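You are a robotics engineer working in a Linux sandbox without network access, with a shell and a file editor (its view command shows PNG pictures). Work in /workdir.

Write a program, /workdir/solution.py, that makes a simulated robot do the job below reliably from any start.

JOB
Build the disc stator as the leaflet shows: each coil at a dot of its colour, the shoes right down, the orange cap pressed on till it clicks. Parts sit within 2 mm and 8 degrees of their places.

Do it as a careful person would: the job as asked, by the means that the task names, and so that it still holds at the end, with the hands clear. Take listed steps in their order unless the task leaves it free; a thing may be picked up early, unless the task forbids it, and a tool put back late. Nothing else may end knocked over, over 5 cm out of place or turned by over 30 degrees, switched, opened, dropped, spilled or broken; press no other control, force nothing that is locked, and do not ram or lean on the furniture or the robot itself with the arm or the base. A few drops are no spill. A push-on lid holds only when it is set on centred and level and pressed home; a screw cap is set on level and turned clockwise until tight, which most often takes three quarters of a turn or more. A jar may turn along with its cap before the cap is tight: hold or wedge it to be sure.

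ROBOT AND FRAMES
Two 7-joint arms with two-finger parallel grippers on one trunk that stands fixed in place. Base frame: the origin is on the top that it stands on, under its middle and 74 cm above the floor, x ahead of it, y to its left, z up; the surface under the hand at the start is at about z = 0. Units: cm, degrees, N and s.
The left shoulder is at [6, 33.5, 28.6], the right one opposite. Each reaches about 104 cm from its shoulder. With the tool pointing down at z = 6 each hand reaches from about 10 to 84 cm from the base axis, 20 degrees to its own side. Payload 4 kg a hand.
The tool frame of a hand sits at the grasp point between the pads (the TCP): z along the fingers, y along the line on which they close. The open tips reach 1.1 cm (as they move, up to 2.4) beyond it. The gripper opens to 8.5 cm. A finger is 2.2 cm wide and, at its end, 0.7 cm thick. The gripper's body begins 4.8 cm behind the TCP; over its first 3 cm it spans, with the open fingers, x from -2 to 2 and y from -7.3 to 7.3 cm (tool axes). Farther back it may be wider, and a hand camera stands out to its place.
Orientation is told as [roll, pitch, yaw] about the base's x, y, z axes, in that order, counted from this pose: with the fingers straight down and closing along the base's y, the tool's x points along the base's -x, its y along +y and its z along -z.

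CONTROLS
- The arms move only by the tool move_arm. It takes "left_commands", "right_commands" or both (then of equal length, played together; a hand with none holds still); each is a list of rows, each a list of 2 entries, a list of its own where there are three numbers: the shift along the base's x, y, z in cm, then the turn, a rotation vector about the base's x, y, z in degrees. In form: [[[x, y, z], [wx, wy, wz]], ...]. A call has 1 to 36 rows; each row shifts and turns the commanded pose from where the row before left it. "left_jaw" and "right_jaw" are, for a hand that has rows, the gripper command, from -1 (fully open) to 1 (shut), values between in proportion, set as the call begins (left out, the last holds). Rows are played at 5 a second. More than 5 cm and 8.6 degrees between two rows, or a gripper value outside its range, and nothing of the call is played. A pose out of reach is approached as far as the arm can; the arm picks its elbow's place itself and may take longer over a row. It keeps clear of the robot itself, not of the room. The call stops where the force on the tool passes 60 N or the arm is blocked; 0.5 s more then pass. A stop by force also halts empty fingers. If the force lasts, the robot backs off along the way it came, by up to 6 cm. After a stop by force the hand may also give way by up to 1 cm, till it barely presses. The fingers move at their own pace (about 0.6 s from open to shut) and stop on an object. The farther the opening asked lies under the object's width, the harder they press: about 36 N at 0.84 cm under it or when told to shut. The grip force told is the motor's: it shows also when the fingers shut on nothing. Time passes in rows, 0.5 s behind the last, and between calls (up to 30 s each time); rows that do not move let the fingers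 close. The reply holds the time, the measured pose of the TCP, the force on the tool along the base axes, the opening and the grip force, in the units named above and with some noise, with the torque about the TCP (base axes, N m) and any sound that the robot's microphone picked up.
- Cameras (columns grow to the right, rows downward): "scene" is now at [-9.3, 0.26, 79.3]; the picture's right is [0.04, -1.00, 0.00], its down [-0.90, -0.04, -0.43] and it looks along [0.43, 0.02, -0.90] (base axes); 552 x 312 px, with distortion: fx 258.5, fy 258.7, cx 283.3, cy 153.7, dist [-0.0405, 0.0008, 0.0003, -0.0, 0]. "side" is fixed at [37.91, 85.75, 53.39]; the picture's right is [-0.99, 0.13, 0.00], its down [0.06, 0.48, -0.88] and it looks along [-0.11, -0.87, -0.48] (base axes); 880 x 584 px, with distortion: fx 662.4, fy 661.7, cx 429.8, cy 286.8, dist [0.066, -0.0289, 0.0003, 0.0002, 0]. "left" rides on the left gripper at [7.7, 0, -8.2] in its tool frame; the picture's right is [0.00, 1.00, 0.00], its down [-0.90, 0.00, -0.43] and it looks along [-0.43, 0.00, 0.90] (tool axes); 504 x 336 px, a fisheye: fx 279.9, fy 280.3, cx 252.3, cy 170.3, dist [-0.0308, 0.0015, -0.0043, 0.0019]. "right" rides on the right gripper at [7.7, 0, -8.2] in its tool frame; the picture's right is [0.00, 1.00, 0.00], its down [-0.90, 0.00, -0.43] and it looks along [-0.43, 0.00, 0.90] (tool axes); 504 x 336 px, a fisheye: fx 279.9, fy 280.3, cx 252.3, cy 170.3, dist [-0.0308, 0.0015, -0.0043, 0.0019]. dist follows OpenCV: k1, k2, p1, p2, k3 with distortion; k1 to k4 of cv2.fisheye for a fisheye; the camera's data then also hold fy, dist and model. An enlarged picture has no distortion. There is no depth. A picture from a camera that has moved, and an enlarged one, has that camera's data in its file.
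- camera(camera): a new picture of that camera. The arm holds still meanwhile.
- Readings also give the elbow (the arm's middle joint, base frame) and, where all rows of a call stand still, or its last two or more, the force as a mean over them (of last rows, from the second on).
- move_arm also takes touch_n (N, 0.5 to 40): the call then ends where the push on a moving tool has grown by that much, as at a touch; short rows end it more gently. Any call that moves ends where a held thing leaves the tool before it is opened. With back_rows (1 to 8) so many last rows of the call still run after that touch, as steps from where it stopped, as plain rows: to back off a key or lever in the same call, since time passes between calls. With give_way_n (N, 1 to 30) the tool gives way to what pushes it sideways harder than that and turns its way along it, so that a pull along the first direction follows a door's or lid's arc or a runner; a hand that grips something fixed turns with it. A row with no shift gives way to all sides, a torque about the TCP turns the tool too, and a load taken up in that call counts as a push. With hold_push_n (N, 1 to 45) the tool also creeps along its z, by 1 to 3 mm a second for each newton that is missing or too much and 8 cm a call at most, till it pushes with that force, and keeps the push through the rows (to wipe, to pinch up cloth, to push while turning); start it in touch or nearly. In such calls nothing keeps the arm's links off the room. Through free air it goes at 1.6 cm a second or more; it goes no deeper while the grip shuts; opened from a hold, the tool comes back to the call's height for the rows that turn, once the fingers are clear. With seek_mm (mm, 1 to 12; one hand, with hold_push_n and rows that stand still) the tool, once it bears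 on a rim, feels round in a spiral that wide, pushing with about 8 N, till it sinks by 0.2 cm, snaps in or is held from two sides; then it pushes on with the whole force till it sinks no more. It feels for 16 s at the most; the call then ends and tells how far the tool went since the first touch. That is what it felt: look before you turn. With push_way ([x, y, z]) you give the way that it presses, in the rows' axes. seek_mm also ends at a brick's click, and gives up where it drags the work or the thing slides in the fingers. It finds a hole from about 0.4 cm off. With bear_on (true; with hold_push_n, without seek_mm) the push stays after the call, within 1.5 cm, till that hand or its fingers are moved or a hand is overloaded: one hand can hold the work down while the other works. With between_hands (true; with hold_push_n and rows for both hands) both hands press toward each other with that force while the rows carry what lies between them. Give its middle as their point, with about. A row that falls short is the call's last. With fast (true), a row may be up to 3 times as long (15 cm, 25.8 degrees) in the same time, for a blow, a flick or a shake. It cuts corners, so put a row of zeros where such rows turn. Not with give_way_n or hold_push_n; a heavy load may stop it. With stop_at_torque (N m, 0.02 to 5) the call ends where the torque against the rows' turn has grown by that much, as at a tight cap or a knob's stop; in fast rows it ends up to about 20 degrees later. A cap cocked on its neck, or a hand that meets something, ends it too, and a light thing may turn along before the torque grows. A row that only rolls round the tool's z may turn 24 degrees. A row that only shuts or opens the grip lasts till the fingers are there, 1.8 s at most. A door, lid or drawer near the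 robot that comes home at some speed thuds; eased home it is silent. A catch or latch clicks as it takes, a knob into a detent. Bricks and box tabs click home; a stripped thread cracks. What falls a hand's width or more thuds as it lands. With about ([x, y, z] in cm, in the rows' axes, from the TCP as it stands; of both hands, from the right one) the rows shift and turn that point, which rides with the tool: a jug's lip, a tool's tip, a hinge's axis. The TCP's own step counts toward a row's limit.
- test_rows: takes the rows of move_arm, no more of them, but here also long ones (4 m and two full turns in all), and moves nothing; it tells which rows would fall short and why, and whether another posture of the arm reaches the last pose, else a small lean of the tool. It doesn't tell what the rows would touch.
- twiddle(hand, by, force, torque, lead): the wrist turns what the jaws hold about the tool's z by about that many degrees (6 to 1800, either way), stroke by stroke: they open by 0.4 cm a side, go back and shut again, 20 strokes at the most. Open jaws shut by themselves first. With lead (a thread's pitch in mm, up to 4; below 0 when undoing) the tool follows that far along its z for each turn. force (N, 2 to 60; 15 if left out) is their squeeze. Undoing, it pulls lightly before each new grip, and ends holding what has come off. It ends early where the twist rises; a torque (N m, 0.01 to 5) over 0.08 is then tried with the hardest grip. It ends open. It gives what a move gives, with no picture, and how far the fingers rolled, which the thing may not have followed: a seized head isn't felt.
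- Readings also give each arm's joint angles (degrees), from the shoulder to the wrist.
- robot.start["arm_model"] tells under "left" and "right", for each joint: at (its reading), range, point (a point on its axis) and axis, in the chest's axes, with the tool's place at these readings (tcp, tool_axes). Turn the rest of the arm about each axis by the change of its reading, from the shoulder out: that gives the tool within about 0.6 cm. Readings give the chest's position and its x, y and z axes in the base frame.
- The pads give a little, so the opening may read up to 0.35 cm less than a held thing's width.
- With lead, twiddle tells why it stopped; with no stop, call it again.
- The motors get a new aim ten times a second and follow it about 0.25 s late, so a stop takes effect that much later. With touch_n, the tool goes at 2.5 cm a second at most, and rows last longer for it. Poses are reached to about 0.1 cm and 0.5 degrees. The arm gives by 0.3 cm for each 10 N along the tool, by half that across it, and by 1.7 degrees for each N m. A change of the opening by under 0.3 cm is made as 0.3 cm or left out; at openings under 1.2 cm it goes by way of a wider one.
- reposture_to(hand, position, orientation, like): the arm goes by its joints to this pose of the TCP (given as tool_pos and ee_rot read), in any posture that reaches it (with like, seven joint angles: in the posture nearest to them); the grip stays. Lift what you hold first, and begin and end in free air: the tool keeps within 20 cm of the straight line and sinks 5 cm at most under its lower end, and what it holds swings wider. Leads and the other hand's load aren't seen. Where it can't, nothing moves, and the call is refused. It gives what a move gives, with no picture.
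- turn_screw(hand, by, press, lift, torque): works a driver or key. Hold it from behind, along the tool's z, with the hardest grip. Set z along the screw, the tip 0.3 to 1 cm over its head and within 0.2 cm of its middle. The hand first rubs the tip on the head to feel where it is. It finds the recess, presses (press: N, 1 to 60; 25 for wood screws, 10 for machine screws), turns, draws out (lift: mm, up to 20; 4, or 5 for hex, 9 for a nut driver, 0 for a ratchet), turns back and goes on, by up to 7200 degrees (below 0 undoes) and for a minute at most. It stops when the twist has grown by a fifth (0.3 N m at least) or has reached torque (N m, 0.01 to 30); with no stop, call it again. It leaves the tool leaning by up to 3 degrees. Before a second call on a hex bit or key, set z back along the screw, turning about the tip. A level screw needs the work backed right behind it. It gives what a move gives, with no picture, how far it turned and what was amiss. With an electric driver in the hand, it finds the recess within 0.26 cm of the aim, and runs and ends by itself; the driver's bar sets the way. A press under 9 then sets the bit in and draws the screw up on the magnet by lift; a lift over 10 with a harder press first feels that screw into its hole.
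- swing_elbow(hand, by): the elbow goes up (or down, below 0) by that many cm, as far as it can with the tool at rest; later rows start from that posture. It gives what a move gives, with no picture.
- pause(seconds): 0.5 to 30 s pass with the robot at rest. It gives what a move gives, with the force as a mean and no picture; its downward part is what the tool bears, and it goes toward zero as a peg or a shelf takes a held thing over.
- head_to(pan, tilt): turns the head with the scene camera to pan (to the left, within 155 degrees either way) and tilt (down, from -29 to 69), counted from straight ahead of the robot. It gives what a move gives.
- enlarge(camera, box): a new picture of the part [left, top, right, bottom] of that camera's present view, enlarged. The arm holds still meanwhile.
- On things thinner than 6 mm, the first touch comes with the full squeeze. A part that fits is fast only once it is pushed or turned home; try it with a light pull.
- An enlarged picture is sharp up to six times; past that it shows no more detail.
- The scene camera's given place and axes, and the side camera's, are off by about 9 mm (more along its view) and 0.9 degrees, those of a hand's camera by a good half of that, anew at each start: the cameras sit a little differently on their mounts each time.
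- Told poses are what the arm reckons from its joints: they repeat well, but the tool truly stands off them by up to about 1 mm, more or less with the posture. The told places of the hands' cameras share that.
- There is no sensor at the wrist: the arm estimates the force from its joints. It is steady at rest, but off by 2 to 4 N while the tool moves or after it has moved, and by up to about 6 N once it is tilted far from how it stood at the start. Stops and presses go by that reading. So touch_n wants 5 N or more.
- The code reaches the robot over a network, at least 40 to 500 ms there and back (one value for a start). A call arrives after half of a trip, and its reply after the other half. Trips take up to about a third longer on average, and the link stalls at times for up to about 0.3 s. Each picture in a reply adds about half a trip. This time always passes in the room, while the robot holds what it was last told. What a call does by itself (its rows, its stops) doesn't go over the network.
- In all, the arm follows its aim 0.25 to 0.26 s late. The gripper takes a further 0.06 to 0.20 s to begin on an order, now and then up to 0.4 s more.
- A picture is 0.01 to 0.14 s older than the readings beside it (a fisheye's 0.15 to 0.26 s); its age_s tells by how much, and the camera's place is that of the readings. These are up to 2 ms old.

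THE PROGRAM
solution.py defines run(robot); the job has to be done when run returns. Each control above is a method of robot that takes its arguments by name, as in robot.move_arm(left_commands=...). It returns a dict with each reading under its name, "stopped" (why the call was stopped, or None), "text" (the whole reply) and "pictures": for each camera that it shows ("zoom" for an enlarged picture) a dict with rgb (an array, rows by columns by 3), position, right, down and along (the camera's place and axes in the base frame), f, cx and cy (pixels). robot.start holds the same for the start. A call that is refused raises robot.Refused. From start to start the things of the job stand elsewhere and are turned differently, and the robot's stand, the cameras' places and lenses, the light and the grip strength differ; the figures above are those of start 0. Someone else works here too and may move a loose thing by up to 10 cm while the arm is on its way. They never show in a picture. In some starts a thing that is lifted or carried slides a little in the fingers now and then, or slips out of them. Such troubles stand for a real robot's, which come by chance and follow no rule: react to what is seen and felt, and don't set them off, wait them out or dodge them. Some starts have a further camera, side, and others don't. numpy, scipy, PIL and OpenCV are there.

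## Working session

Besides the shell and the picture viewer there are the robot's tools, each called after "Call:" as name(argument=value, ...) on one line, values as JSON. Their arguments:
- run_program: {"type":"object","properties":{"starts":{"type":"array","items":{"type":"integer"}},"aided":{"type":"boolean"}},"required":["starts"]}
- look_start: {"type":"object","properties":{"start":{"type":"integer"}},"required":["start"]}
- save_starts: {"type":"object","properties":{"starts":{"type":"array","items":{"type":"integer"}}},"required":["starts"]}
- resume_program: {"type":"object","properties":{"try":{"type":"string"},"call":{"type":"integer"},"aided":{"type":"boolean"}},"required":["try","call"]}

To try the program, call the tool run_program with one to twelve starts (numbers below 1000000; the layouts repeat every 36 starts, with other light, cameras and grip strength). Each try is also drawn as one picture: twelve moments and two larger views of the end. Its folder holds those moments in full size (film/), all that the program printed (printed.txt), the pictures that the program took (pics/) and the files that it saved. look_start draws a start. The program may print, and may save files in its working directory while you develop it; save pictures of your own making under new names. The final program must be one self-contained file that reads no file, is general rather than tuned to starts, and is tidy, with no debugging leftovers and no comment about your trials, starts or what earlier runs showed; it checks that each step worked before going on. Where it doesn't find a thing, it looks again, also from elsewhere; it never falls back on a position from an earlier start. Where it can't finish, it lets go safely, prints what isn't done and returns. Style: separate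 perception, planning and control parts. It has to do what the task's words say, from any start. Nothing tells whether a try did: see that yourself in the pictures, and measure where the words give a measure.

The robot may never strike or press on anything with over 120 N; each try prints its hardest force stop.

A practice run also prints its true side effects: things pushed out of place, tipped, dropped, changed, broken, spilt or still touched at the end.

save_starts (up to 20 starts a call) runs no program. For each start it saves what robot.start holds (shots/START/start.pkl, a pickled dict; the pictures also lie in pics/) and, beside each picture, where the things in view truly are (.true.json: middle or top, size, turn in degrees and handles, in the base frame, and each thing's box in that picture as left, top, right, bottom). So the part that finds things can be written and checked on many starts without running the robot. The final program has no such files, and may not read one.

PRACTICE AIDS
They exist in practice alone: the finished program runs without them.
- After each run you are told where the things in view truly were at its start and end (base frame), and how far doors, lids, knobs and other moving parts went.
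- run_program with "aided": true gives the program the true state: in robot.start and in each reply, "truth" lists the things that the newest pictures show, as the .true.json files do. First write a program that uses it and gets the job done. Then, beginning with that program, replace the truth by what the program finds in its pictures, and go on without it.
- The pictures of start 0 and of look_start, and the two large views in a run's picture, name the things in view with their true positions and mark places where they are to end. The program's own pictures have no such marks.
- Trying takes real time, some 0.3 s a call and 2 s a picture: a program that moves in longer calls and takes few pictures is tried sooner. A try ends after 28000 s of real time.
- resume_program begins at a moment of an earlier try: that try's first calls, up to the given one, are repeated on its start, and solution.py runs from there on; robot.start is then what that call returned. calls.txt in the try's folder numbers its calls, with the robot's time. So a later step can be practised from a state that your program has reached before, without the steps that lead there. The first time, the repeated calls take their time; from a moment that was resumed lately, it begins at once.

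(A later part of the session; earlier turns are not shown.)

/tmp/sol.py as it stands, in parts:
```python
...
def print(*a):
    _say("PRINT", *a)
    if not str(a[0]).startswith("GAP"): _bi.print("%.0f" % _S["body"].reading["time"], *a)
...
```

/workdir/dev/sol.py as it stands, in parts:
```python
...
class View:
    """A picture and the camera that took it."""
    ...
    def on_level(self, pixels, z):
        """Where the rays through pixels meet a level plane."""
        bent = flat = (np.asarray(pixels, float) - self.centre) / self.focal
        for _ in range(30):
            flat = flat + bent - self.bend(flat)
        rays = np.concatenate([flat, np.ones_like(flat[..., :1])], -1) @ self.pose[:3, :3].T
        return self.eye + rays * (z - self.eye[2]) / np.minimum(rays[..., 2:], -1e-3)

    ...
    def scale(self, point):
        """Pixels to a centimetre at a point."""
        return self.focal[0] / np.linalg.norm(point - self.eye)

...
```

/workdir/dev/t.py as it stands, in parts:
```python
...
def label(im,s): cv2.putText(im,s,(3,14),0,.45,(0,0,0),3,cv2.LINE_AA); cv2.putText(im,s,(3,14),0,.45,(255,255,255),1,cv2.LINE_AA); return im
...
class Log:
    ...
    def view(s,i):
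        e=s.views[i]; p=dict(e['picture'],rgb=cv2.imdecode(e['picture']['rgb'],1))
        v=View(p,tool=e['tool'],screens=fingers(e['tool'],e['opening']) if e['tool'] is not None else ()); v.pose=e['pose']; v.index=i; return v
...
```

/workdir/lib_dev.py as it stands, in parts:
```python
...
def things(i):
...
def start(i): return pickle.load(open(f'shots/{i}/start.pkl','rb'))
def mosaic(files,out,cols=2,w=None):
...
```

```bash
cd /workdir && cat src/s7* src/s8*
```

```text
# =============================================================================
# Looking
# =============================================================================

class Scout:
    """Takes pictures and keeps the bench up to date with them."""

    def __init__(self, body, bench, mover):
        self.body, self.bench, self.mover = body, bench, mover

    def use(self, hand):
        """Brings an arm out, with its camera calibrated."""
        self.mover.use(hand)
        if hand not in self.body.mounts:
            self.calibrate()

    def overview(self, pan, tilt):
        self.body.call("head_to", pan=float(pan), tilt=float(tilt))
        return self.body.picture("scene")

    def find_fixtures(self):
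        """Finds the nest, the leaflet and the tray with the head's camera."""
        bench = self.bench
        for pan, tilt in ((0, 55), (40, 55), (-40, 55), (0, 40), (80, 60), (-80, 60)):
            view = View(self.overview(pan, tilt))
            centre = view.on_level(view.size * (0.5, 0.65), 0)
            nests = [nest for nest in sightings(view, NEST, centre, 50) if nest.score > 0.6]
            if nests:
                break
        else:
            raise Setback("the nest with the yoke was not found")
        bench.nest = Thing(NEST, nests[0].levelled([0]))
        bench.yoke = Thing(YOKE, bench.nest.pose)
        bench.leaflet = find_leaflet(view, bench.nest)
        trays = sightings(view, TRAY, bench.nest.middle, 42, [bench.leaflet])
        bench.tray = next((Thing(TRAY, tray.levelled([0]), tray.score, 0.5) for tray in trays
                           if distance(tray.pose, bench.nest.pose) > 15), None)

    def survey(self, shapes, pan=0):
        """Looks over the bench for loose parts, in enlarged pictures of the head's camera."""
        bench, centre = self.bench, self.bench.nest.middle
        self.mover.park()
        picture = self.overview(0.5 * np.degrees(np.arctan2(centre[1], centre[0])) + pan, 55)
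        nests = [nest for nest in matches(View(picture), NEST, centre, 5) if nest.score > 0.5]
        correction = make_pose((centre - nests[0].middle) * (1, 1, 0) if nests else (0, 0, 0))
        whole, cover = View(picture, correction), [bench.leaflet, Thing(COVER, bench.yoke.pose)]
        found = sightings(whole, DISC, centre, 45, cover) if DISC in shapes else []
        places = centre + grid(WORK_RADIUS, 4)
        for box in tiles(whole.project(places[whole.clear(places, cover)]), whole.size):
            view = View(self.body.picture("scene", box), correction)
            corners = view.on_level(view.size * np.array([(0, 0), (0, 1), (1, 0), (1, 1)]), 0)
            middle = corners.mean(0)
            radius = min(40, np.linalg.norm(corners - middle, axis=1).max())
            for shape in shapes:
                if shape is not DISC:
                    found += sightings(view, shape, middle, radius, cover, 10 if shape is SHOE else 3,
                                       toppled=shape is SHOE or bool(bench.built))
        found = distinct([thing for thing in found
                          if thing.score > 0.35 and distance(thing.middle, centre) < WORK_RADIUS])
        bench.loose = [thing for thing in bench.loose if thing.shape not in shapes]
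        for shape in shapes:
            for thing in found:
                if thing.shape is shape and len(bench.known([shape])) < bench.missing(shape):
                    bench.note([thing], 0.6)

    def viewpoint(self, hand, point, away, like=None, but=()):
        like = self.body.tool(hand) if like is None else like
        return self.mover.space(hand, but).viewpoint(point, away, like, hand_balls(8.5))

    def look_at(self, point, away, like=None, opening=None, hands=HANDS):
        """Brings a hand's camera over a point, if it can with the arm that is out, or the first one named."""
        first = hands[0] if len(hands) == 1 else self.mover.hand
        for hand in sorted(hands, key=lambda hand: (hand != first, distance(self.body.linkages[hand].shoulder, point))):
            for length in (away, away + 8):
                pose = self.viewpoint(hand, point, length, like)
                if pose is not None:
                    if hand != self.mover.hand:
                        self.use(hand)
                    return self.mover.travel(pose, opening)
        raise Setback("a place is out of the hand cameras' reach")

    def scan(self, shapes, point, radius=14):
        """Looks for parts round a point with a hand's camera."""
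        bench = self.bench
        self.look_at(point, 27, opening=8.5)
        view = self.body.hand_view(self.mover.hand, point[None], radius + 2)
        cover = [bench.leaflet, *bench.stator()]
        for shape in shapes:
            found = sightings(view, shape, point, radius, cover, 12 if shape is SHOE else 4, toppled=True)
            bench.note([thing for thing in found if thing.score > 0.35], 0.3)

    def search(self, shapes):
        """Looks farther and farther afield till a part of one of these shapes is known."""
        bench = self.bench

        def round_about(centre, reach):
            places = centre + grid(reach, 17)
            places = places[np.argsort(np.linalg.norm(places - centre, axis=1))]
            return [lambda place=place: self.scan(shapes, place * (1, 1, 0)) for place in places]

        looks = [lambda thing=thing: self.scan(shapes, thing.middle * (1, 1, 0))
                 for thing in bench.lost if thing.shape in shapes]
        bench.lost = [thing for thing in bench.lost if thing.shape not in shapes]
        if SHOE in shapes and bench.tray:
            looks += round_about(bench.tray.middle, 26)
        looks += [lambda pan=pan: self.survey(shapes, pan) for pan in (0, 35, -35)]
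        looks += round_about(bench.yoke.middle, 52)
        for look in looks:
            if bench.known(shapes):
                return
            with contextlib.suppress(Setback):
                look()
        if not bench.known(shapes):
            bench.refuted.clear()
            raise Setback(f"no {' or '.join(shape.name for shape in shapes)} was found")

    def calibrate(self):
        """Measures the yoke from several sides, and with it how the hand's camera is mounted."""
        body, bench, hand = self.body, self.bench, self.mover.hand
        linkage, centre = body.linkages[hand], bench.yoke.middle
        out = centre - linkage.shoulder
        bearing = np.degrees(np.arctan2(out[1], out[0])) + 180
        way = -linkage.signs[6] * np.sign(body.joints(hand)[6])
        views, yokes = [], []
        for yaw, away, aside in ((130, 24, (0, 0)), (45, 17, (-4, 3)), (-45, 23, (-3, -4)), (-130, 16, (0, 0))):
            like = make_pose(rotation=turn(Z, bearing + way * yaw) @ TOOL_DOWN)
            self.look_at(centre - like[:3, :2] @ aside, away, like, 8.5, [hand])
            view = body.hand_view(hand, carry(bench.yoke.pose, YOKE.corners), 1 if views else 3)
            found = matches(view, YOKE, centre, 2 if views else 4, bench.stator(), slack=LOOSE)
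            if found and found[0].score > 0.4:
                views.append(view)
                yokes.append(found[0])
                centre = found[0].middle
        if len(views) < 3:
            raise Setback("the yoke could not be measured")
        mount, pose, _ = calibrate(views, yokes, bench.stator())
        body.mounts[hand] = mount
        if bench.dots is None:
            shift = (pose[:3, 3] - bench.nest.pose[:3, 3]) * (1, 1, 0)
            for thing in bench.obstacles():
                thing.pose = shifted(thing.pose, shift)
            bench.yoke.pose = pose
            for view in views:
                view.pose = view.tool @ mount @ inverse(view.tool) @ view.told
            bench.dots = dot_colours(views, bench.yoke)

    def inspect(self, thing, like=None, hands=HANDS):
        """Looks closely at a loose part and its neighbours: the view, and the ways in which it may lie."""
        bench, shape = self.bench, thing.shape
        self.look_at(thing.middle, 15 + 1.5 * shape.radius, like, hands=hands)
        view = self.body.hand_view(self.mover.hand, thing.middle[None], shape.radius + 6)
        found = matches(view, shape, thing.middle, 2.5, bench.stator(), bench.floors(shape, thing.middle), True)
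        if not found or found[0].score < 0.4:
            bench.loose.remove(thing)
            bench.refuted.append(thing)
            bench.lost.append(thing)
            raise Setback(f"the {shape.name} is not where it was")
        thing.pose, thing.score, thing.doubt = found[0].levelled(bench.floors(shape, found[0].middle)), found[0].score, 0
        for other in bench.loose:
            if other.doubt and distance(other.middle, thing.middle) < 7.5 and view.shows(other.middle, 30):
                seen = matches(view, other.shape, other.middle, 1.5, floors=bench.floors(other.shape, other.middle)[:1])
                if seen and seen[0].score > 0.5:
                    other.pose, other.doubt = seen[0].levelled(bench.floors(other.shape, other.middle)), 0.1
        tray = bench.tray
        if tray and tray.doubt and distance(tray.pose, thing.middle) < 15:
            seen = fit([view], tray, (0.5, 0.5, 0.05, 0.3, 0.3, 2), bench.loose, reach=1.0)
            tray.pose = seen.levelled([0])
        return view, [option for option in found[:8] if credit(option) > 0.4 * credit(found[0])]

    def confirm(self, thing, first, options):
        """Settles a part's pose with a second view."""
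        bench, shape = self.bench, thing.shape
        view = self.body.hand_view(self.mover.hand, thing.middle[None], shape.radius + 3)

        def best_of(things):
            return max((fit([first, view], option, LOOSE, bench.stator(), reach=0.4) for option in things), key=credit)

        best = best_of(options)
        if best.score < 0.6:
            floors = bench.floors(shape, thing.middle)
            best = best_of([best, *matches(view, shape, thing.middle, 2, bench.stator(), floors, True)[:6]])
        if best.score < 0.35:
            raise Setback(f"the {shape.name} does not lie as it seemed to")
        thing.pose, thing.score = best.levelled(bench.floors(shape, best.middle)), best.score

    def measure_load(self, points=np.zeros((0, 3))):
        """Measures how the held part sits in the fingers, in a picture that shows the points too."""
        mover, tool = self.mover, self.mover.tool
        part = Thing(mover.load.shape, tool @ mover.load.pose)
        view = self.body.hand_view(mover.hand, np.vstack([points, carry(part.pose, part.shape.corners)]), 0.8)
        part = refit(view, part, (0.3, 0.05, 0.15, 0.7, 3, 1.5), (), tool[:3, :3])
        if part.score > 0.3:
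            mover.load = Thing(part.shape, inverse(tool) @ part.pose, part.score)
        return view, part

    def measure_yoke(self, view, others=()):
        """Brings the yoke's pose up to date, as it can turn and shift a little in its nest."""
        bench = self.bench
        yoke = fit([view], bench.yoke, (0.2, 0.2, 0.1, 0.15, 0.15, 1.5), [*others, *bench.stator()], reach=0.3)
        if yoke.score > 0.25:
            bench.yoke.pose = flat_pose(*yoke.pose[:3, 3], yaw_of(yoke.pose))

    def measure_hover(self, seat):
        """Measures the held part and the yoke under it in one picture."""
        yoke = self.bench.yoke
        rim = carry(yoke.pose, YOKE.corners)
        near = np.linalg.norm(rim - (yoke.pose @ seat)[:3, 3], axis=1) < 9
        view, part = self.measure_load(rim[near & ((rim - yoke.middle) @ self.mover.tool[:3, 0] > -2)])
        self.measure_yoke(view, [part])

    def measure_seated(self, part):
        """How a part sits off its seat, which is given in the yoke's frame; None if it does not show there."""
        bench = self.bench
        view = self.body.hand_view(self.mover.hand, carry(bench.yoke.pose, YOKE.corners), 0.5)
        self.measure_yoke(view, [Thing(part.shape, bench.yoke.pose @ part.pose)])
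        seat = Thing(part.shape, bench.yoke.pose @ part.pose)
        seen = fit([view], seat, (0.3, 0.3, 0.5, 2, 2, 3), [bench.yoke, *bench.stator()], reach=0.3)
        return inverse(seat.pose) @ seen.pose if seen.score > 0.25 else None


# =============================================================================
# The job
# =============================================================================

STEPS = [[DISC], list(COILS.values()), [SHOE], [RING], [CAP]]
PATIENCE = 14           # setbacks in a row after which a step is given up


class Planner:
    """Chooses what to take next, with which hand, and where to bring it."""

    def __init__(self, bench, mover):
        self.bench, self.mover = bench, mover

    def price(self, plan):
        return plan.cost + 15 * (plan.hand != self.mover.hand) + 50 * (not plan.seats)

    def fitting(self, thing, but):
        seats = [self.bench.yoke.pose @ seat for seat in self.bench.seats(thing.shape)]
        plans = [plan_fitting(self.mover.space(hand, but), hand, thing, seats) for hand in HANDS]
        return min(filter(None, plans), key=self.price, default=None)

    def free_spots(self, thing, count):
        """Roomy places within easy reach, and what each costs."""
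        spots = self.bench.spots()
        room = thing.shape.half.max() + 3.5
        ball = np.array([(0, 0, room + 1.5, room)])
        rings = np.column_stack([circle(room, 12), np.full(12, 1.0), np.zeros(12)])
        gaps = self.mover.space("left", [thing]).gaps(make_pose(spots), np.vstack([ball, rings, rings * (0.5, 0.5, 1, 1)]))
        reach = np.array([np.linalg.norm((spots - arm.shoulder)[:, :2], axis=1)
                          for arm in self.mover.body.linkages.values()])
        costs = np.maximum(0, np.abs(reach - 45) - 15).sum(0) + 0.1 * np.linalg.norm(spots - thing.middle, axis=1)
        costs += 40 * np.maximum(0, 0.9 - gaps)
        order = np.argsort(costs)[:count]
        return spots[order], costs[order]

    def shifting(self, thing):
        """A plan to stand a thing where it can be taken from above, or at least to lay it down less tilted."""
        spots, costs = self.free_spots(thing, 8)
        for _ in range(4):
            plans = [plan_shifting(self.mover.space(hand, [thing]), hand, thing, spots, costs) for hand in HANDS]
            plan = min(filter(None, plans), key=self.price, default=None)
            if plan is None:
                break
            standing = Thing(thing.shape, Thing(thing.shape, plan.goal).levelled([0]))
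            if not standing.upright or self.fitting(standing, [thing]):
                return plan
            costs[np.linalg.norm((spots - standing.middle)[:, :2], axis=1) < 1] += 100
        return plan

    def plan(self, thing):
        plans = [self.fitting(thing, [thing])]
        if not plans[0] or self.price(plans[0]) > 65:
            plans.append(self.shifting(thing))
        return min(filter(None, plans), key=self.price, default=None)

    def choose(self, things):
        """The part that is easiest to fit and surest to be there."""
        def trouble(thing):
            plan = self.fitting(thing, [thing])
            return (self.price(plan) if plan else 100) + 200 * max(0, 0.65 - thing.score) + 60 * thing.setbacks

        return min(things, key=trouble)


class Job:
    def __init__(self, robot):
        self.body, self.bench = Body(robot), Bench()
        self.mover = Mover(self.body, self.bench)
        self.scout = Scout(self.body, self.bench, self.mover)
        self.planner = Planner(self.bench, self.mover)

    def carry_out(self):
        try:
            self.prepare()
            for shapes in STEPS:
                self.complete(shapes)
        except Setback as setback:
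            print("Not done:", setback)
        self.mover.park()

    def prepare(self):
        self.mover.unfold()
        self.scout.find_fixtures()
        self.scout.survey(PARTS)

    def complete(self, shapes):
        """Fits all parts of one step of the leaflet."""
        bench, setbacks = self.bench, 0
        while wanted := [shape for shape in shapes if bench.missing(shape)]:
            count = len(bench.built)
            try:
                self.scout.search(wanted)
                self.handle(self.planner.choose(bench.known(wanted)))
            except Setback as setback:
                print(f"Setback: {setback}.")
                self.recover(setback)
            setbacks = 0 if len(bench.built) > count else setbacks + 1
            if setbacks > PATIENCE:
                raise Setback("too many setbacks in a row")

    def recover(self, setback):
        if isinstance(setback, Dropped):
            self.bench.lost.append(setback.thing)
            self.mover.lift(4)
        if self.mover.load:
            raise setback

    def approach(self, thing):
        """Measures a part from two places and ends with the fingers short of it: the plan, and the grasp."""
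        mover, scout = self.mover, self.scout
        plan, looked = self.planner.plan(thing), None
        for _ in range(5):
            if plan:
                scout.use(plan.hand)
            if looked != (mover.hand or ""):
                view, options = scout.inspect(thing, plan and plan.grasp, [plan.hand] if plan else HANDS)
                plan, looked = self.planner.plan(thing), mover.hand
                continue
            if plan is None:
                raise Setback(f"no way was found to take the {thing.shape.name}")
            grip = inverse(thing.pose) @ plan.grasp
            mover.travel(plan.grasp @ flat_pose(0, 0, -STAND_OFF), plan.width + FINGER_PLAY)
            scout.confirm(thing, view, options)
            grasp = thing.pose @ grip
            if np.linalg.norm((grasp - plan.grasp)[:3, 3]) < 0.7 and angle_between(grasp, plan.grasp) < 9:
                return plan, grasp
            plan = self.planner.plan(thing)
        raise Setback(f"the {thing.shape.name} could not be measured")

    def handle(self, thing):
        """Takes a part and fits it, or moves it to where it can be taken better."""
        mover = self.mover
        thing.setbacks += 1
        plan, grasp = self.approach(thing)
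        mover.take(thing, grasp, plan.width)
        self.bench.loose.remove(thing)
        self.bench.vacated.append(thing.middle)
        mover.lift(2.5)
        if plan.seats:
            self.fit_in(min(self.bench.seats(thing.shape), key=lambda seat: np.abs(
                self.bench.yoke.pose @ seat - plan.goal).sum()))
        else:
            self.set_down(plan.goal)

    def set_down(self, goal):
        mover = self.mover
        shape = mover.load.shape
        mover.travel(shifted(goal, 2.5 * Z) @ inverse(mover.load.pose))
        self.scout.measure_load()
        tool = goal @ inverse(mover.load.pose)
        mover.feel((shifted(tool, 0.8 * Z), 0.45), (shifted(tool, -0.4 * Z), 0.12))
        thing = Thing(shape, Thing(shape, goal).levelled([0]), doubt=0.2)
        mover.let_go(mover.grip + FINGER_PLAY)
        mover.back_off(STAND_OFF)
        self.bench.loose.append(thing)

    def fit_in(self, seat):
        body, bench, mover, hand = self.body, self.bench, self.mover, self.mover.hand
        shape = mover.load.shape
        entry = (TOOTH_TOP if shape.period == 360 else POST_TOP) - seat[2, 3]

        def tool_at(height):
            return shifted(bench.yoke.pose @ seat, height * Z) @ inverse(mover.load.pose)

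        def gap():
            return (mover.tool @ mover.load.pose)[2, 3] - (bench.yoke.pose @ seat)[2, 3]

        mover.travel(tool_at(entry + 1.5))
        self.scout.measure_hover(seat)
        mover.slide(tool_at(entry + 0.5))
        self.scout.measure_hover(seat)
        rest = 0.6 if shape is RING else -0.3
        touched = mover.feel((tool_at(entry + 0.3), 0.1), (tool_at(entry - 0.3), 0.1),
                             (tool_at(max(rest, 0.3) + 0.05), 0.3), (tool_at(rest), 0.12))
        print("GAP", shape.name, touched, round(gap(), 2), "entry", round(entry, 2))
        if touched and gap() > entry - 0.4:
            body.stay(hand, 3, hold_push_n=10, seek_mm=2)
            print("GAP after seek", round(gap(), 2))
        if shape in (SHOE, CAP):
            for force in (12, 25, 40) if shape is CAP else (12, 25):
                body.stay(hand, 5, hold_push_n=force)
                print("GAP after push", force, round(gap(), 2))
        mover.let_go(mover.grip + 0.55)
        mover.lift(4.5)
        part = Thing(shape, seat)
        offset = self.scout.measure_seated(part)
        print("GAP seated", None if offset is None else (offset[:3, 3].round(2), spin_of(offset[:3, :3]).round(1)))
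        bench.built.append(part)


def run(robot):
    Job(robot).carry_out()
```

```bash
cd /workdir && cat dev/hook.py dev/resume.sh dev/t.py dev/ed.py; ls runs; df -h /workdir | tail -1
```

```text
# ---- development logging ----
import pickle as _pk, time as _tm, builtins as _bi, traceback as _tb
_LOG = open("log.txt", "w"); _EV = []; _S = {}
def _say(*a):
    b = _S.get("body"); _bi.print("%6.1f %4.0f" % (b.reading["time"] if b else 0, _tm.time() - _S.setdefault("t0", _tm.time())), *a, file=_LOG, flush=True)
def print(*a):
    _say("PRINT", *a)
    if not str(a[0]).startswith("GAP"): _bi.print("%.0f" % _S["body"].reading["time"], *a)
def _r(v, n=2): return np.round(np.asarray(v, float), n).tolist()
def _tell(t): return f"{t.shape.name[:9]} {_r(t.pose[:3,3])} yaw {yaw_of(t.pose):.1f} tilt {tilt_of(t.pose):.1f} s {t.score:.2f}"
def _wrap(owner, name, after=None, before=None):
    old = getattr(owner, name) if owner else globals()[name]
    def new(*a, **k):
        if before: before(*a, **k)
        r = old(*a, **k)
        if after: after(r, *a, **k)
        return r
    setattr(owner, name, new) if owner else globals().__setitem__(name, new)
def _call(r, body, control, **k):
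    _S["body"] = body
    if "truth" in r: _S["truth"] = r["truth"]
    if control in ("camera", "enlarge"):
        _S["pic"] = dict(list(r["pictures"].values())[0], camera=k["camera"], call=_S["calls"]); return
    h = k.get("hand") or ("left" if "left_commands" in k else "right")
    opt = {a: (round(b, 2) if isinstance(b, float) else b) for a, b in k.items() if "commands" not in a and a not in ("position", "orientation", "like", "hand")}
    extra = ""
    if r.get("stopped") or "hold_push_n" in k or "sound" in r["text"] or "reach" in r["text"]:
        extra = " || " + " ; ".join(l for l in r["text"].split("\n") if not any(w in l for w in ("_tool_pos", "_ee_rot", "_force:", "_torque", "_opening", "joint angles", "_elbow", "chest ", "head pan", "time:", "joints allow", "mean force"))).replace("the force on the tool changed by as much as was asked; the commanded pose now lies on the row's line, as far along as the tool", "TOUCH")[:420]
    _say(f"  #{_S['calls']}", control, h[0], len(k.get(h + "_commands", ())), opt or "", _r(r[h + "_tool_pos"]), "F", _r(r[h + "_force"], 0), "o", r[h + "_opening"], "q3 %.0f q7 %.0f" % tuple(np.array(r[h + "_joint angles"])[[2, 6]]), extra)
_wrap(Body, "call", _call, lambda *a, **k: _S.update(calls=_S.get("calls", 0) + 1))
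def _view(r, self, picture, *a, **k):
    self.index = next((i for i, e in enumerate(_EV) if e[0] == "view" and e[1]["picture"]["rgb"] is picture["rgb"]), None)
    if self.index is None or _EV[self.index][1]["picture"].get("call"):
        if "pic" in _S and _S["pic"]["rgb"] is picture["rgb"]:
            job = _S["job"]; hand = _S["pic"]["camera"]
            e = dict(picture=_S["pic"], pose=self.pose, tool=self.tool, opening=job.body.opening(hand) if hand in HANDS else None, truth=_S.get("truth"), by=[f.name for f in _tb.extract_stack()[-7:-2] if f.name != "new"], time=job.body.reading["time"],
                     built=[(t.shape.name, t.pose) for t in job.bench.built], things=[(t.shape.name, t.pose.copy()) for t in job.bench.fixtures() + job.bench.loose], load=job.mover.load and (job.mover.load.shape.name, job.mover.load.pose))
            if self.index is None: self.index = len(_EV); _EV.append(("view", e))
            else: _EV[self.index] = ("view", e)
_wrap(View, "__init__", _view)
def _fit(r, views, thing, *a, **k):
    by = [f.name for f in _tb.extract_stack()[-5:-2] if f.name not in ("new", "<genexpr>", "<listcomp>")][-1]
    if by not in ("matches", "find_leaflet", "refit"):
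        _EV.append(("fit", dict(by=by, views=[v.index for v in views], name=thing.shape.name, start=thing.pose, pose=r.pose, score=r.score)))
        _say("fit", by, [v.index for v in views], _tell(r), "moved", _r(r.middle - thing.middle), _r(spin_of(r.pose[:3, :3] @ thing.pose[:3, :3].T), 1))
_wrap(None, "fit", _fit)
def _matches(r, view, shape, *a, **k):
    if view.tool is not None and r:
        _EV.append(("fit", dict(by="matches", views=[view.index], name=shape.name, start=r[0].pose, pose=r[0].pose, score=r[0].score)))
        _say("match", view.index, _tell(r[0]), [(round(t.score, 2), int(tilt_of(t.pose))) for t in r[1:4]])
_wrap(None, "matches", _matches)
def _refit(r, view, thing, *a):
    _EV.append(("fit", dict(by="refit", views=[view.index], name=thing.shape.name, start=thing.pose, pose=r.pose, score=r.score)))
    ax = view.tool[:3, :3]
    _say("refit", view.index, _tell(r), "slid", _r((r.middle - thing.middle) @ ax), _r(spin_of(r.pose[:3, :3] @ thing.pose[:3, :3].T) @ ax, 1))
_wrap(None, "refit", _refit)
_wrap(Planner, "plan", lambda r, p, t: _say("plan", r and (r.hand, "seat" if r.seats else "SHIFT", _r(r.goal[:3, 3], 1), "lean %.0f" % (180 - tilt_of(r.grasp)), "w %.2f cost %.0f" % (r.width, r.cost))))
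_wrap(Scout, "scan", lambda r, s, sh, p, *a: _say("scan", _r(p, 0), [_tell(t) for t in s.bench.known(sh)]))
_wrap(None, "calibrate", lambda r, *a: _say("calibrated", _r(r[0][:3, 3]), _r(spin_of(r[0][:3, :3])), _r(r[1][:3, 3]), "yaw %.2f" % yaw_of(r[1]), "miss %.2f" % r[2]))
_wrap(None, "dot_colours", lambda r, *a: _say("dots", r))
_wrap(Scout, "survey", lambda r, s, *a, **k: [_say("known", _tell(t)) for t in s.bench.fixtures() + s.bench.loose])
def _dump(j):
    b = j.bench; f = lambda t: t and (t.shape.name, t.pose.tolist(), float(t.score), t.doubt)
    return dict(fix=[f(t) for t in (b.nest, b.yoke, b.leaflet, b.tray)], loose=[f(t) for t in b.loose], built=[f(t) for t in b.built], dots=b.dots,
                vacated=[v.tolist() for v in b.vacated], mounts={h: m.tolist() for h, m in j.body.mounts.items()}, hand=j.mover.hand, calls=_S["calls"],
                pics={h: (t.tolist(), {k: (v.shape if k == "rgb" else np.asarray(v).tolist()) for k, v in p.items()}) for h, (t, p) in j.body.hand_pictures.items()},
                model=_S["model"])
def _handle(j, t):
    _say("HANDLE", _tell(t), "after call", _S["calls"]); _bi.print(repr(_dump(j)), file=open("states.txt", "a"))
_wrap(Job, "handle", before=_handle)
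def _restore(robot, s):
    shapes = {x.name: x for x in (*PARTS, YOKE, NEST, TRAY, LEAFLET)}; g = lambda t: t and Thing(shapes[t[0]], np.array(t[1]), t[2], t[3])
    pics = {h: dict(p, rgb=np.zeros(p["rgb"], "u1")) for h, (t, p) in s["pics"].items()}
    first = robot.pause(seconds=0.5); robot.start.update(first); robot.start["arm_model"] = s["model"]; robot.start["pictures"] = pics
    j = Job(robot); b = j.bench; _S["calls"] = s["calls"] + 1
    j.body.hand_pictures = {h: (np.array(t), pics[h]) for h, (t, p) in s["pics"].items()}
    b.nest, b.yoke, b.leaflet, b.tray = map(g, s["fix"]); b.loose = list(map(g, s["loose"])); b.built = list(map(g, s["built"])); b.dots = s["dots"]
    b.vacated = [np.array(v) for v in s["vacated"]]; j.body.mounts = {h: np.array(m) for h, m in s["mounts"].items()}; j.mover.hand = s["hand"]
    j.prepare = lambda: None
    return j
_wrap(Job, "__init__", lambda r, j, robot: _S.update(job=j, body=j.body, model={h: {k: np.asarray(v).tolist() for k, v in robot.start["arm_model"][h].items()} for h in HANDS}))
_run = run
def run(robot):
    t0 = _tm.time()
    try: _restore(robot, _STATE).carry_out() if "_STATE" in globals() else _run(robot)
    except Exception: _say(_tb.format_exc()); _bi.print(_tb.format_exc()[-500:])
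    _say("END calls", _S.get("calls"), "real %.0f cpu %.0f" % (_tm.time() - t0, _tm.process_time()))
    for kind, e in _EV:
        if kind == "view": e["picture"] = dict(e["picture"], rgb=cv2.imencode(".png", e["picture"]["rgb"])[1])
    _pk.dump(_EV, open("log.pkl", "wb"))
#!/bin/bash
# resume.sh RUNPREFIX CALL [extra hook files]: builds solution.py that restores the state saved after that call
cd /workdir; d=$(ls -d runs/$1* | tail -1); c=$2; shift; shift
echo "_STATE = $(grep "'calls': $c," $d/states.txt | tail -1)" > dev/_state.py
./build.sh dev hook.py _state.py "$@"; echo $d $c $(wc -c < dev/_state.py)
# offline helpers: from t import *
import sys,glob,pickle,time,json,os
sys.path.insert(0,'/workdir'); sys.path.insert(0,'/workdir/dev')
open('/workdir/dev/sol.py','w').write(''.join(open(f).read() for f in sorted(glob.glob('/workdir/src/s*.py'))))
from sol import *
import sol
from lib_dev import things,start,mosaic
np.set_printoptions(precision=2,suppress=True,linewidth=160)
def overlay(view,things,others=(),crop=None,size=400):
    """BGR picture with the things' visible edge points."""
    im=np.clip(view.rgb,0,255).astype('u1')[...,::-1].copy(); x0=y0=0
    if crop is not None:
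        c=view.project(things[0].middle if crop is True else np.array(crop[0])); h=int(view.scale(things[0].middle if crop is True else np.array(crop[0]))*(things[0].shape.radius*1.5 if crop is True else crop[1]))+4
        x0,y0=int(c[0])-h,int(c[1])-h
        im=cv2.warpAffine(im,np.float32([[1,0,-x0],[0,1,-y0]]),(2*h,2*h))
    sc=size/im.shape[1]; im=cv2.resize(im,None,fx=sc,fy=sc,interpolation=cv2.INTER_CUBIC)
    for t in things:
        seen,w,px,n=outline_in(view,t,[o for o in others if o is not t])
        for u,k in zip(px,w):
            u=(u-(x0,y0)+.5)*sc-.5
            cv2.circle(im,(int(u[0]*16),int(u[1]*16)),14,(255,0,255) if k>.9 else (255,255,0),-1,cv2.LINE_AA,4)
    return im
def label(im,s): cv2.putText(im,s,(3,14),0,.45,(0,0,0),3,cv2.LINE_AA); cv2.putText(im,s,(3,14),0,.45,(255,255,255),1,cv2.LINE_AA); return im
def tell(t): return f"{t.shape.name[:9]} {t.pose[:3,3].round(2).tolist()} yaw {yaw_of(t.pose):.1f} tilt {tilt_of(t.pose):.1f} s {t.score:.2f}"
SHAPES={s.name:s for s in (*PARTS,YOKE,NEST,TRAY,LEAFLET)}
class Log:
    def __init__(s,run):
        s.dir=run if os.path.isdir(str(run)) else sorted(glob.glob(f'/workdir/runs/{run}*'))[-1]
        s.ev=pickle.load(open(s.dir+'/log.pkl','rb'))
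        s.views={i:e for i,(k,e) in enumerate(s.ev) if k=='view'}; s.fits=[e for k,e in s.ev if k=='fit']
    def view(s,i):
        e=s.views[i]; p=dict(e['picture'],rgb=cv2.imdecode(e['picture']['rgb'],1))
        v=View(p,tool=e['tool'],screens=fingers(e['tool'],e['opening']) if e['tool'] is not None else ()); v.pose=e['pose']; v.index=i; return v
    def built(s,i):
        e=s.views[i]; y=dict(e['things'])['yoke']; return [Thing(SHAPES[n],y@p) for n,p in e['built']]
    def show(s,i,size=400,crop=None):
        T={}
        for f in s.fits:
            if f['views'][-1]==i and (f['name'] not in T or f['score']>T[f['name']].score or f['by']!='confirm'): T[f['name']]=Thing(SHAPES[f['name']],f['pose'],f['score'])
        T=list(T.values())
        return label(overlay(s.view(i),T,T+(s.built(i) if s.views[i]['built'] else []),size=size,crop=crop if T else None),f"{i} {s.views[i]['by'][-2]} "+' '.join('%.2f'%t.score for t in T))
def sub(p,a,b,n=1):
    import glob; p=glob.glob('/workdir/src/'+p+'*')[0] if '/' not in p else p
    s=open(p).read(); assert a in s,(p,a[:60]); open(p,'w').write(s.replace(a,b) if n==0 else s.replace(a,b,n))
def between(p,a,b,new):
    import glob; p=glob.glob('/workdir/src/'+p+'*')[0] if '/' not in p else p
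    s=open(p).read(); i=s.index(a); j=s.index(b,i+1) if b else len(s); open(p,'w').write(s[:i]+new+s[j:])
003_start0
004_start0
005_start0
006_start0
007_start0
008_start12
008_start13
008_start26
009_start0
010_start0
011_start0
012_start0
/dev/vda        252G  1.9G   80G   3% /
```

```bash
cd /workdir && cat > /tmp/a.py <<'E'
import sys; sys.path.insert(0,'/workdir/dev')
from t import *
L=Log('012')
ims=[]
for i in (286,288,391,419,421,261,267,220,223,248,408):
    v=L.view(i); im=np.clip(v.rgb,0,255).astype('u1')[...,::-1].copy()
    im=cv2.resize(im,(400,int(400*im.shape[0]/im.shape[1])))
    ims.append(label(im,f"{i} {L.views[i]['by'][-2]} {v.size}"))
print(L.views[286]['truth'][:3])
cv2.imwrite('/tmp/m.png',mosaic(ims,4))
E
python /tmp/a.py; cat lib_dev.py
```

```text
[{'name': 'insulating disc', 'centre': [29.2, 2.0, 2.1], 'size': [12.1, 11.9, 1.4], 'yaw': -90.0, 'tilt': 0, 'foot_top_z': [1.4, 2.8]}, {'name': 'red coil', 'centre': [29.3, -2.2, 2.8], 'size': [3.3, 4.1, 2.2], 'yaw': -90.0, 'tilt': 0, 'foot_top_z': [1.7, 3.9]}, {'name': 'pole shoe', 'centre': [40.0, 17.9, 0.9], 'size': [2.7, 3.6, 1.8], 'yaw': -60.0, 'tilt': 0, 'foot_top_z': [0.0, 1.8]}]
import json,pickle,numpy as np,cv2
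def things(i):
    out={}
    L=[]
    for c in ['side','scene','left','right']:
        try: d=json.load(open(f'shots/{i}/pics/000_{c}.true.json'))
        except Exception: continue
        for t in d['things']:
            k=(t['name'],tuple(t['centre']))
            if k not in out: out[k]=t
    return list(out.values())
def start(i): return pickle.load(open(f'shots/{i}/start.pkl','rb'))
def mosaic(files,out,cols=2,w=None):
    ims=[cv2.imread(f) if isinstance(f,str) else f for f in files]
    if w: ims=[cv2.resize(i,(w,int(i.shape[0]*w/i.shape[1])),interpolation=cv2.INTER_CUBIC if w>i.shape[1] else cv2.INTER_AREA) for i in ims]
    H=max(i.shape[0] for i in ims);W=max(i.shape[1] for i in ims)
    rows=(len(ims)+cols-1)//cols
    M=np.zeros((rows*H,cols*W,3),np.uint8)
    for k,i in enumerate(ims):
        if i.ndim==2: i=cv2.cvtColor(i,cv2.COLOR_GRAY2BGR)
        M[k//cols*H:k//cols*H+i.shape[0],k%cols*W:k%cols*W+i.shape[1]]=i
    cv2.imwrite(out,M)Traceback (most recent call last):
  File "/tmp/a.py", line 10, in <module>
    cv2.imwrite('/tmp/m.png',mosaic(ims,4))
                             ~~~~~~^^^^^^^
  File "/workdir/lib_dev.py", line 22, in mosaic
    cv2.imwrite(out,M)
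    ~~~~~~~~~~~^^^^^^^
cv2.error: OpenCV(4.12.0) :-1: error: (-5:Bad argument) in function 'imwrite'
> Overload resolution failed:
>  - Expected 'filename' to be a str or path-like object
>  - Expected 'filename' to be a str or path-like object
```

View /tmp/m.png

```text
The path /tmp/m.png does not exist. Please provide a valid path.
```

```bash
cd /workdir && sed -i "s|cv2.imwrite('/tmp/m.png',mosaic(ims,4))|mosaic(ims,'/tmp/m.png',4)|" /tmp/a.py && python /tmp/a.py >/dev/null
```

```text
(no output)
```

View /tmp/m.png

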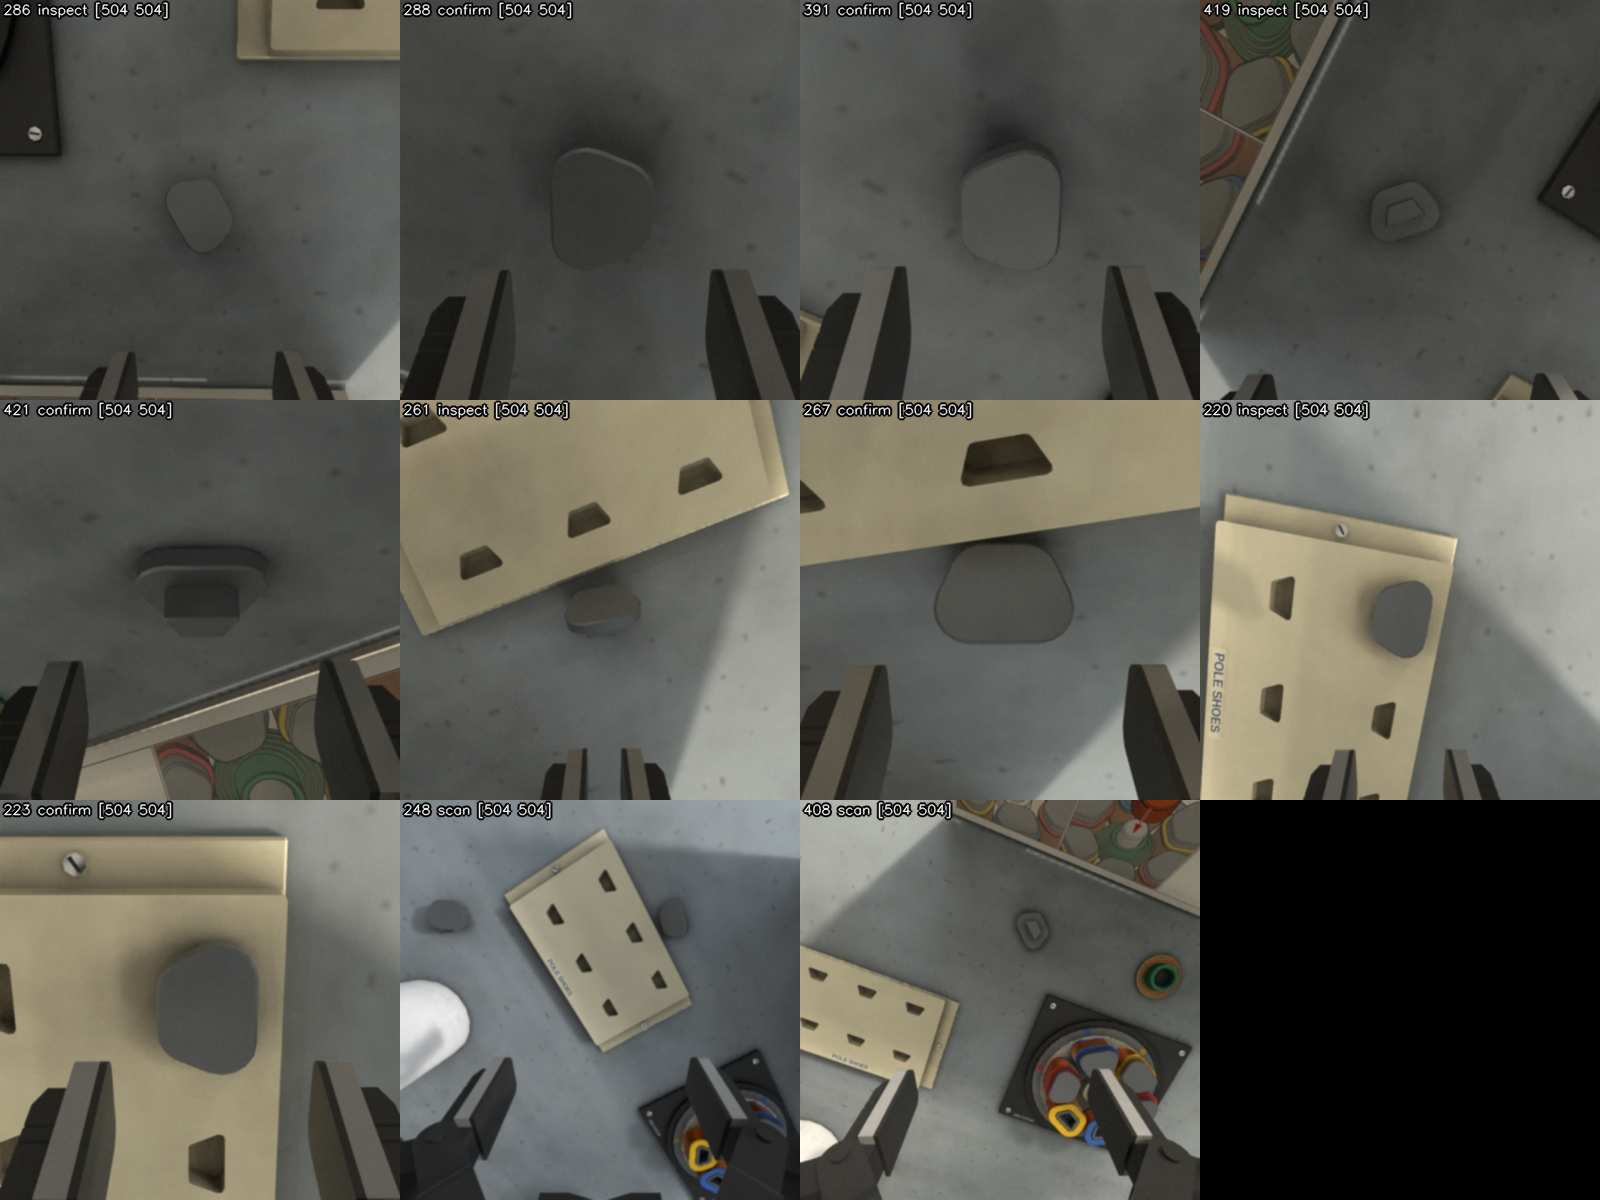

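```bash
cd /workdir && cat > /tmp/a.py <<'E'
import sys; sys.path.insert(0,'/workdir/dev')
from t import *
L=Log('012')
ims=[]
def stats(rgb,sg):
    g=cv2.GaussianBlur(rgb.astype('f4'),(0,0),sg)
    dx,dy=(cv2.Sobel(g,cv2.CV_32F,k,1-k,scale=1/8) for k in (1,0))
    m=np.sqrt((dx*dx+dy*dy).sum(2)); return m
for i in (286,288,391,419,421,261,248,408):
    e=L.views[i]; rgb=cv2.imdecode(e['picture']['rgb'],1); v=L.view(i)
    print(i,'f %.0f'%v.focal[0],'px/cm %.0f'%v.scale(v.on_level(v.size/2,1)),[ (sg,np.percentile(stats(rgb,sg),[25,50]).round(2).tolist()) for sg in (.7,1.2,2)])
    if i in (286,288,419,408):
      for sg in (.7,1.2,2):
        m=stats(rgb,sg); f=np.percentile(m,40)*3
        ims.append(label(cv2.cvtColor((255*m*m/(m*m+f*f)).astype('u1'),cv2.COLOR_GRAY2BGR)[100:400,100:400].copy(),f'{i} {sg}'))
mosaic(ims,'/tmp/m.png',6,260)
for s in range(0,36,3):
    P=start(s)['pictures']
    print(s,[(c,np.percentile(stats(P[c]['rgb'],.7),25).round(2).item(),int(np.median(P[c]['rgb']))) for c in ('scene','left','right')])
E
python /tmp/a.py
```

```text
286 f 447 px/cm 24 [(0.7, [0.87, 1.24]), (1.2, [0.54, 0.8]), (2, [0.33, 0.51])]
288 f 782 px/cm 45 [(0.7, [0.82, 1.16]), (1.2, [0.49, 0.71]), (2, [0.27, 0.41])]
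391 f 785 px/cm 45 [(0.7, [0.83, 1.18]), (1.2, [0.5, 0.72]), (2, [0.28, 0.43])]
419 f 451 px/cm 25 [(0.7, [0.87, 1.27]), (1.2, [0.54, 0.8]), (2, [0.32, 0.5])]
421 f 732 px/cm 45 [(0.7, [0.87, 1.26]), (1.2, [0.53, 0.79]), (2, [0.31, 0.49])]
261 f 449 px/cm 24 [(0.7, [0.88, 1.26]), (1.2, [0.55, 0.81]), (2, [0.33, 0.53])]
248 f 310 px/cm 12 [(0.7, [0.75, 1.19]), (1.2, [0.54, 0.92]), (2, [0.41, 0.8])]
408 f 307 px/cm 12 [(0.7, [1.04, 1.65]), (1.2, [0.7, 1.19]), (2, [0.49, 0.95])]
0 [('scene', 1.090000033378601, 120), ('left', 1.0499999523162842, 104), ('right', 1.3700000047683716, 101)]
3 [('scene', 1.1399999856948853, 112), ('left', 1.340000033378601, 120), ('right', 1.690000057220459, 123)]
6 [('scene', 1.0499999523162842, 116), ('left', 1.3200000524520874, 140), ('right', 1.190000057220459, 98)]
9 [('scene', 0.9200000166893005, 115), ('left', 1.0299999713897705, 98), ('right', 1.440000057220459, 110)]
12 [('scene', 0.8700000047683716, 112), ('left', 1.1399999856948853, 128), ('right', 1.0399999618530273, 107)]
15 [('scene', 1.4700000286102295, 118), ('left', 1.5, 108), ('right', 0.6499999761581421, 105)]
18 [('scene', 1.3600000143051147, 119), ('left', 0.699999988079071, 110), ('right', 1.8300000429153442, 110)]
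21 [('scene', 1.3200000524520874, 118), ('left', 1.4199999570846558, 100), ('right', 1.0700000524520874, 113)]
24 [('scene', 1.350000023841858, 123), ('left', 0.7099999785423279, 132), ('right', 0.8799999952316284, 113)]
27 [('scene', 1.2999999523162842, 122), ('left', 1.6299999952316284, 95), ('right', 0.9599999785423279, 115)]
30 [('scene', 1.3600000143051147, 124), ('left', 1.1200000047683716, 128), ('right', 1.309999942779541, 127)]
33 [('scene', 1.3799999952316284, 143), ('left', 1.0399999618530273, 152), ('right', 0.8100000023841858, 144)]
```

View /tmp/m.png

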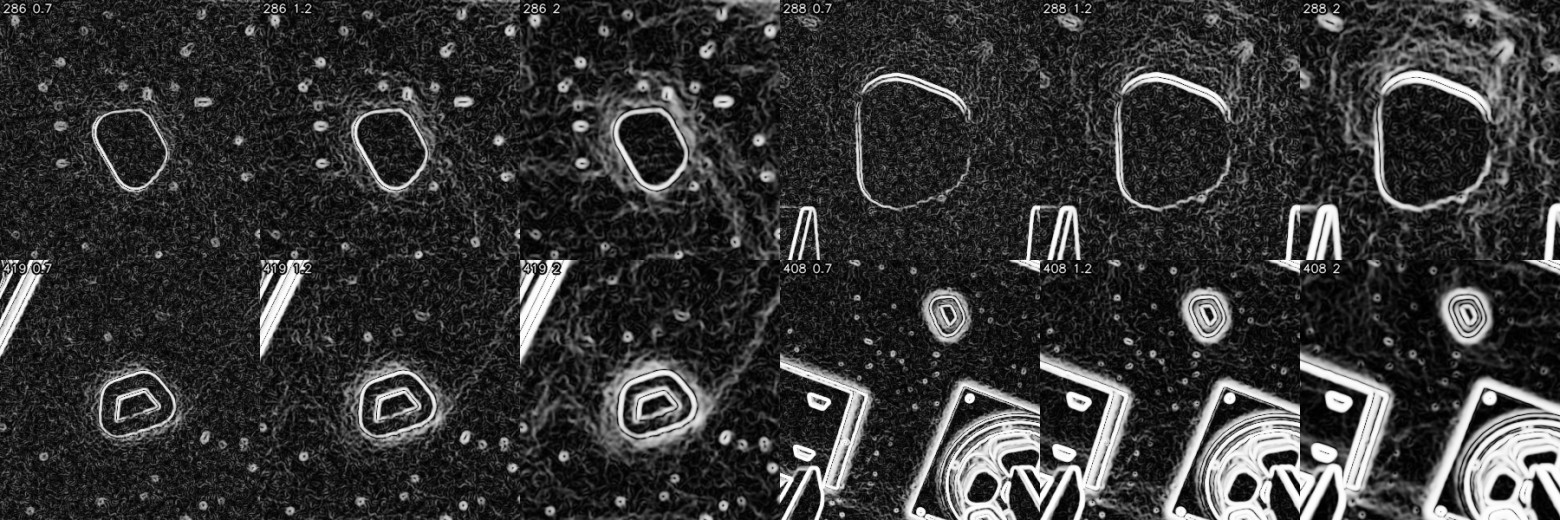

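```bash
cd /workdir && cp -r src bak/src_b && cat > /tmp/a.py <<'E'
import sys; sys.path.insert(0,'/workdir/dev')
from t import *
# colour of shoes / tray / table in start pictures, raw and balanced
rows=[]
for s in range(36):
    P=start(s)['pictures']; T=things(s)
    for c in ('scene','left','right'):
        v=View(P[c]); med=np.median(v.rgb.reshape(-1,3)/ (v.rgb.reshape(-1,3).mean(1,keepdims=True)+1),0)
        d=json.load(open(f'shots/{s}/pics/000_{c}.true.json'))
        for t in d['things']:
            if t['name']=='pole shoe' and c!='scene':
                k=[k for k in t if 'box' in k][0]; b=t[k]
                if b[2]-b[0]>14 and b[3]-b[1]>14:
                    col=v.rgb[int((b[1]+b[3])/2),int((b[0]+b[2])/2)]
                    rows.append((s,*col,*(col/med),*med))
R=np.array(rows); sat=lambda c:(c.max(1)-c.min(1))/c.max(1)
print(len(R),np.percentile(sat(R[:,1:4]),[5,25,50,75,90,95]),np.percentile(sat(R[:,4:7]),[5,25,50,75,90,95]),np.percentile(sat(R[:,7:]),[5,25,50,75,90,100]))
print(np.percentile(R[:,1:4].mean(1),[0,5,25,50,75,95,100]))
print(d['things'][0], {t['name'] for t in T})
E
python /tmp/a.py
```

```text
Traceback (most recent call last):
  File "/tmp/a.py", line 14, in <module>
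    col=v.rgb[int((b[1]+b[3])/2),int((b[0]+b[2])/2)]
        ~~~~~^^^^^^^^^^^^^^^^^^^^^^^^^^^^^^^^^^^^^^^
IndexError: index 510 is out of bounds for axis 1 with size 504
```

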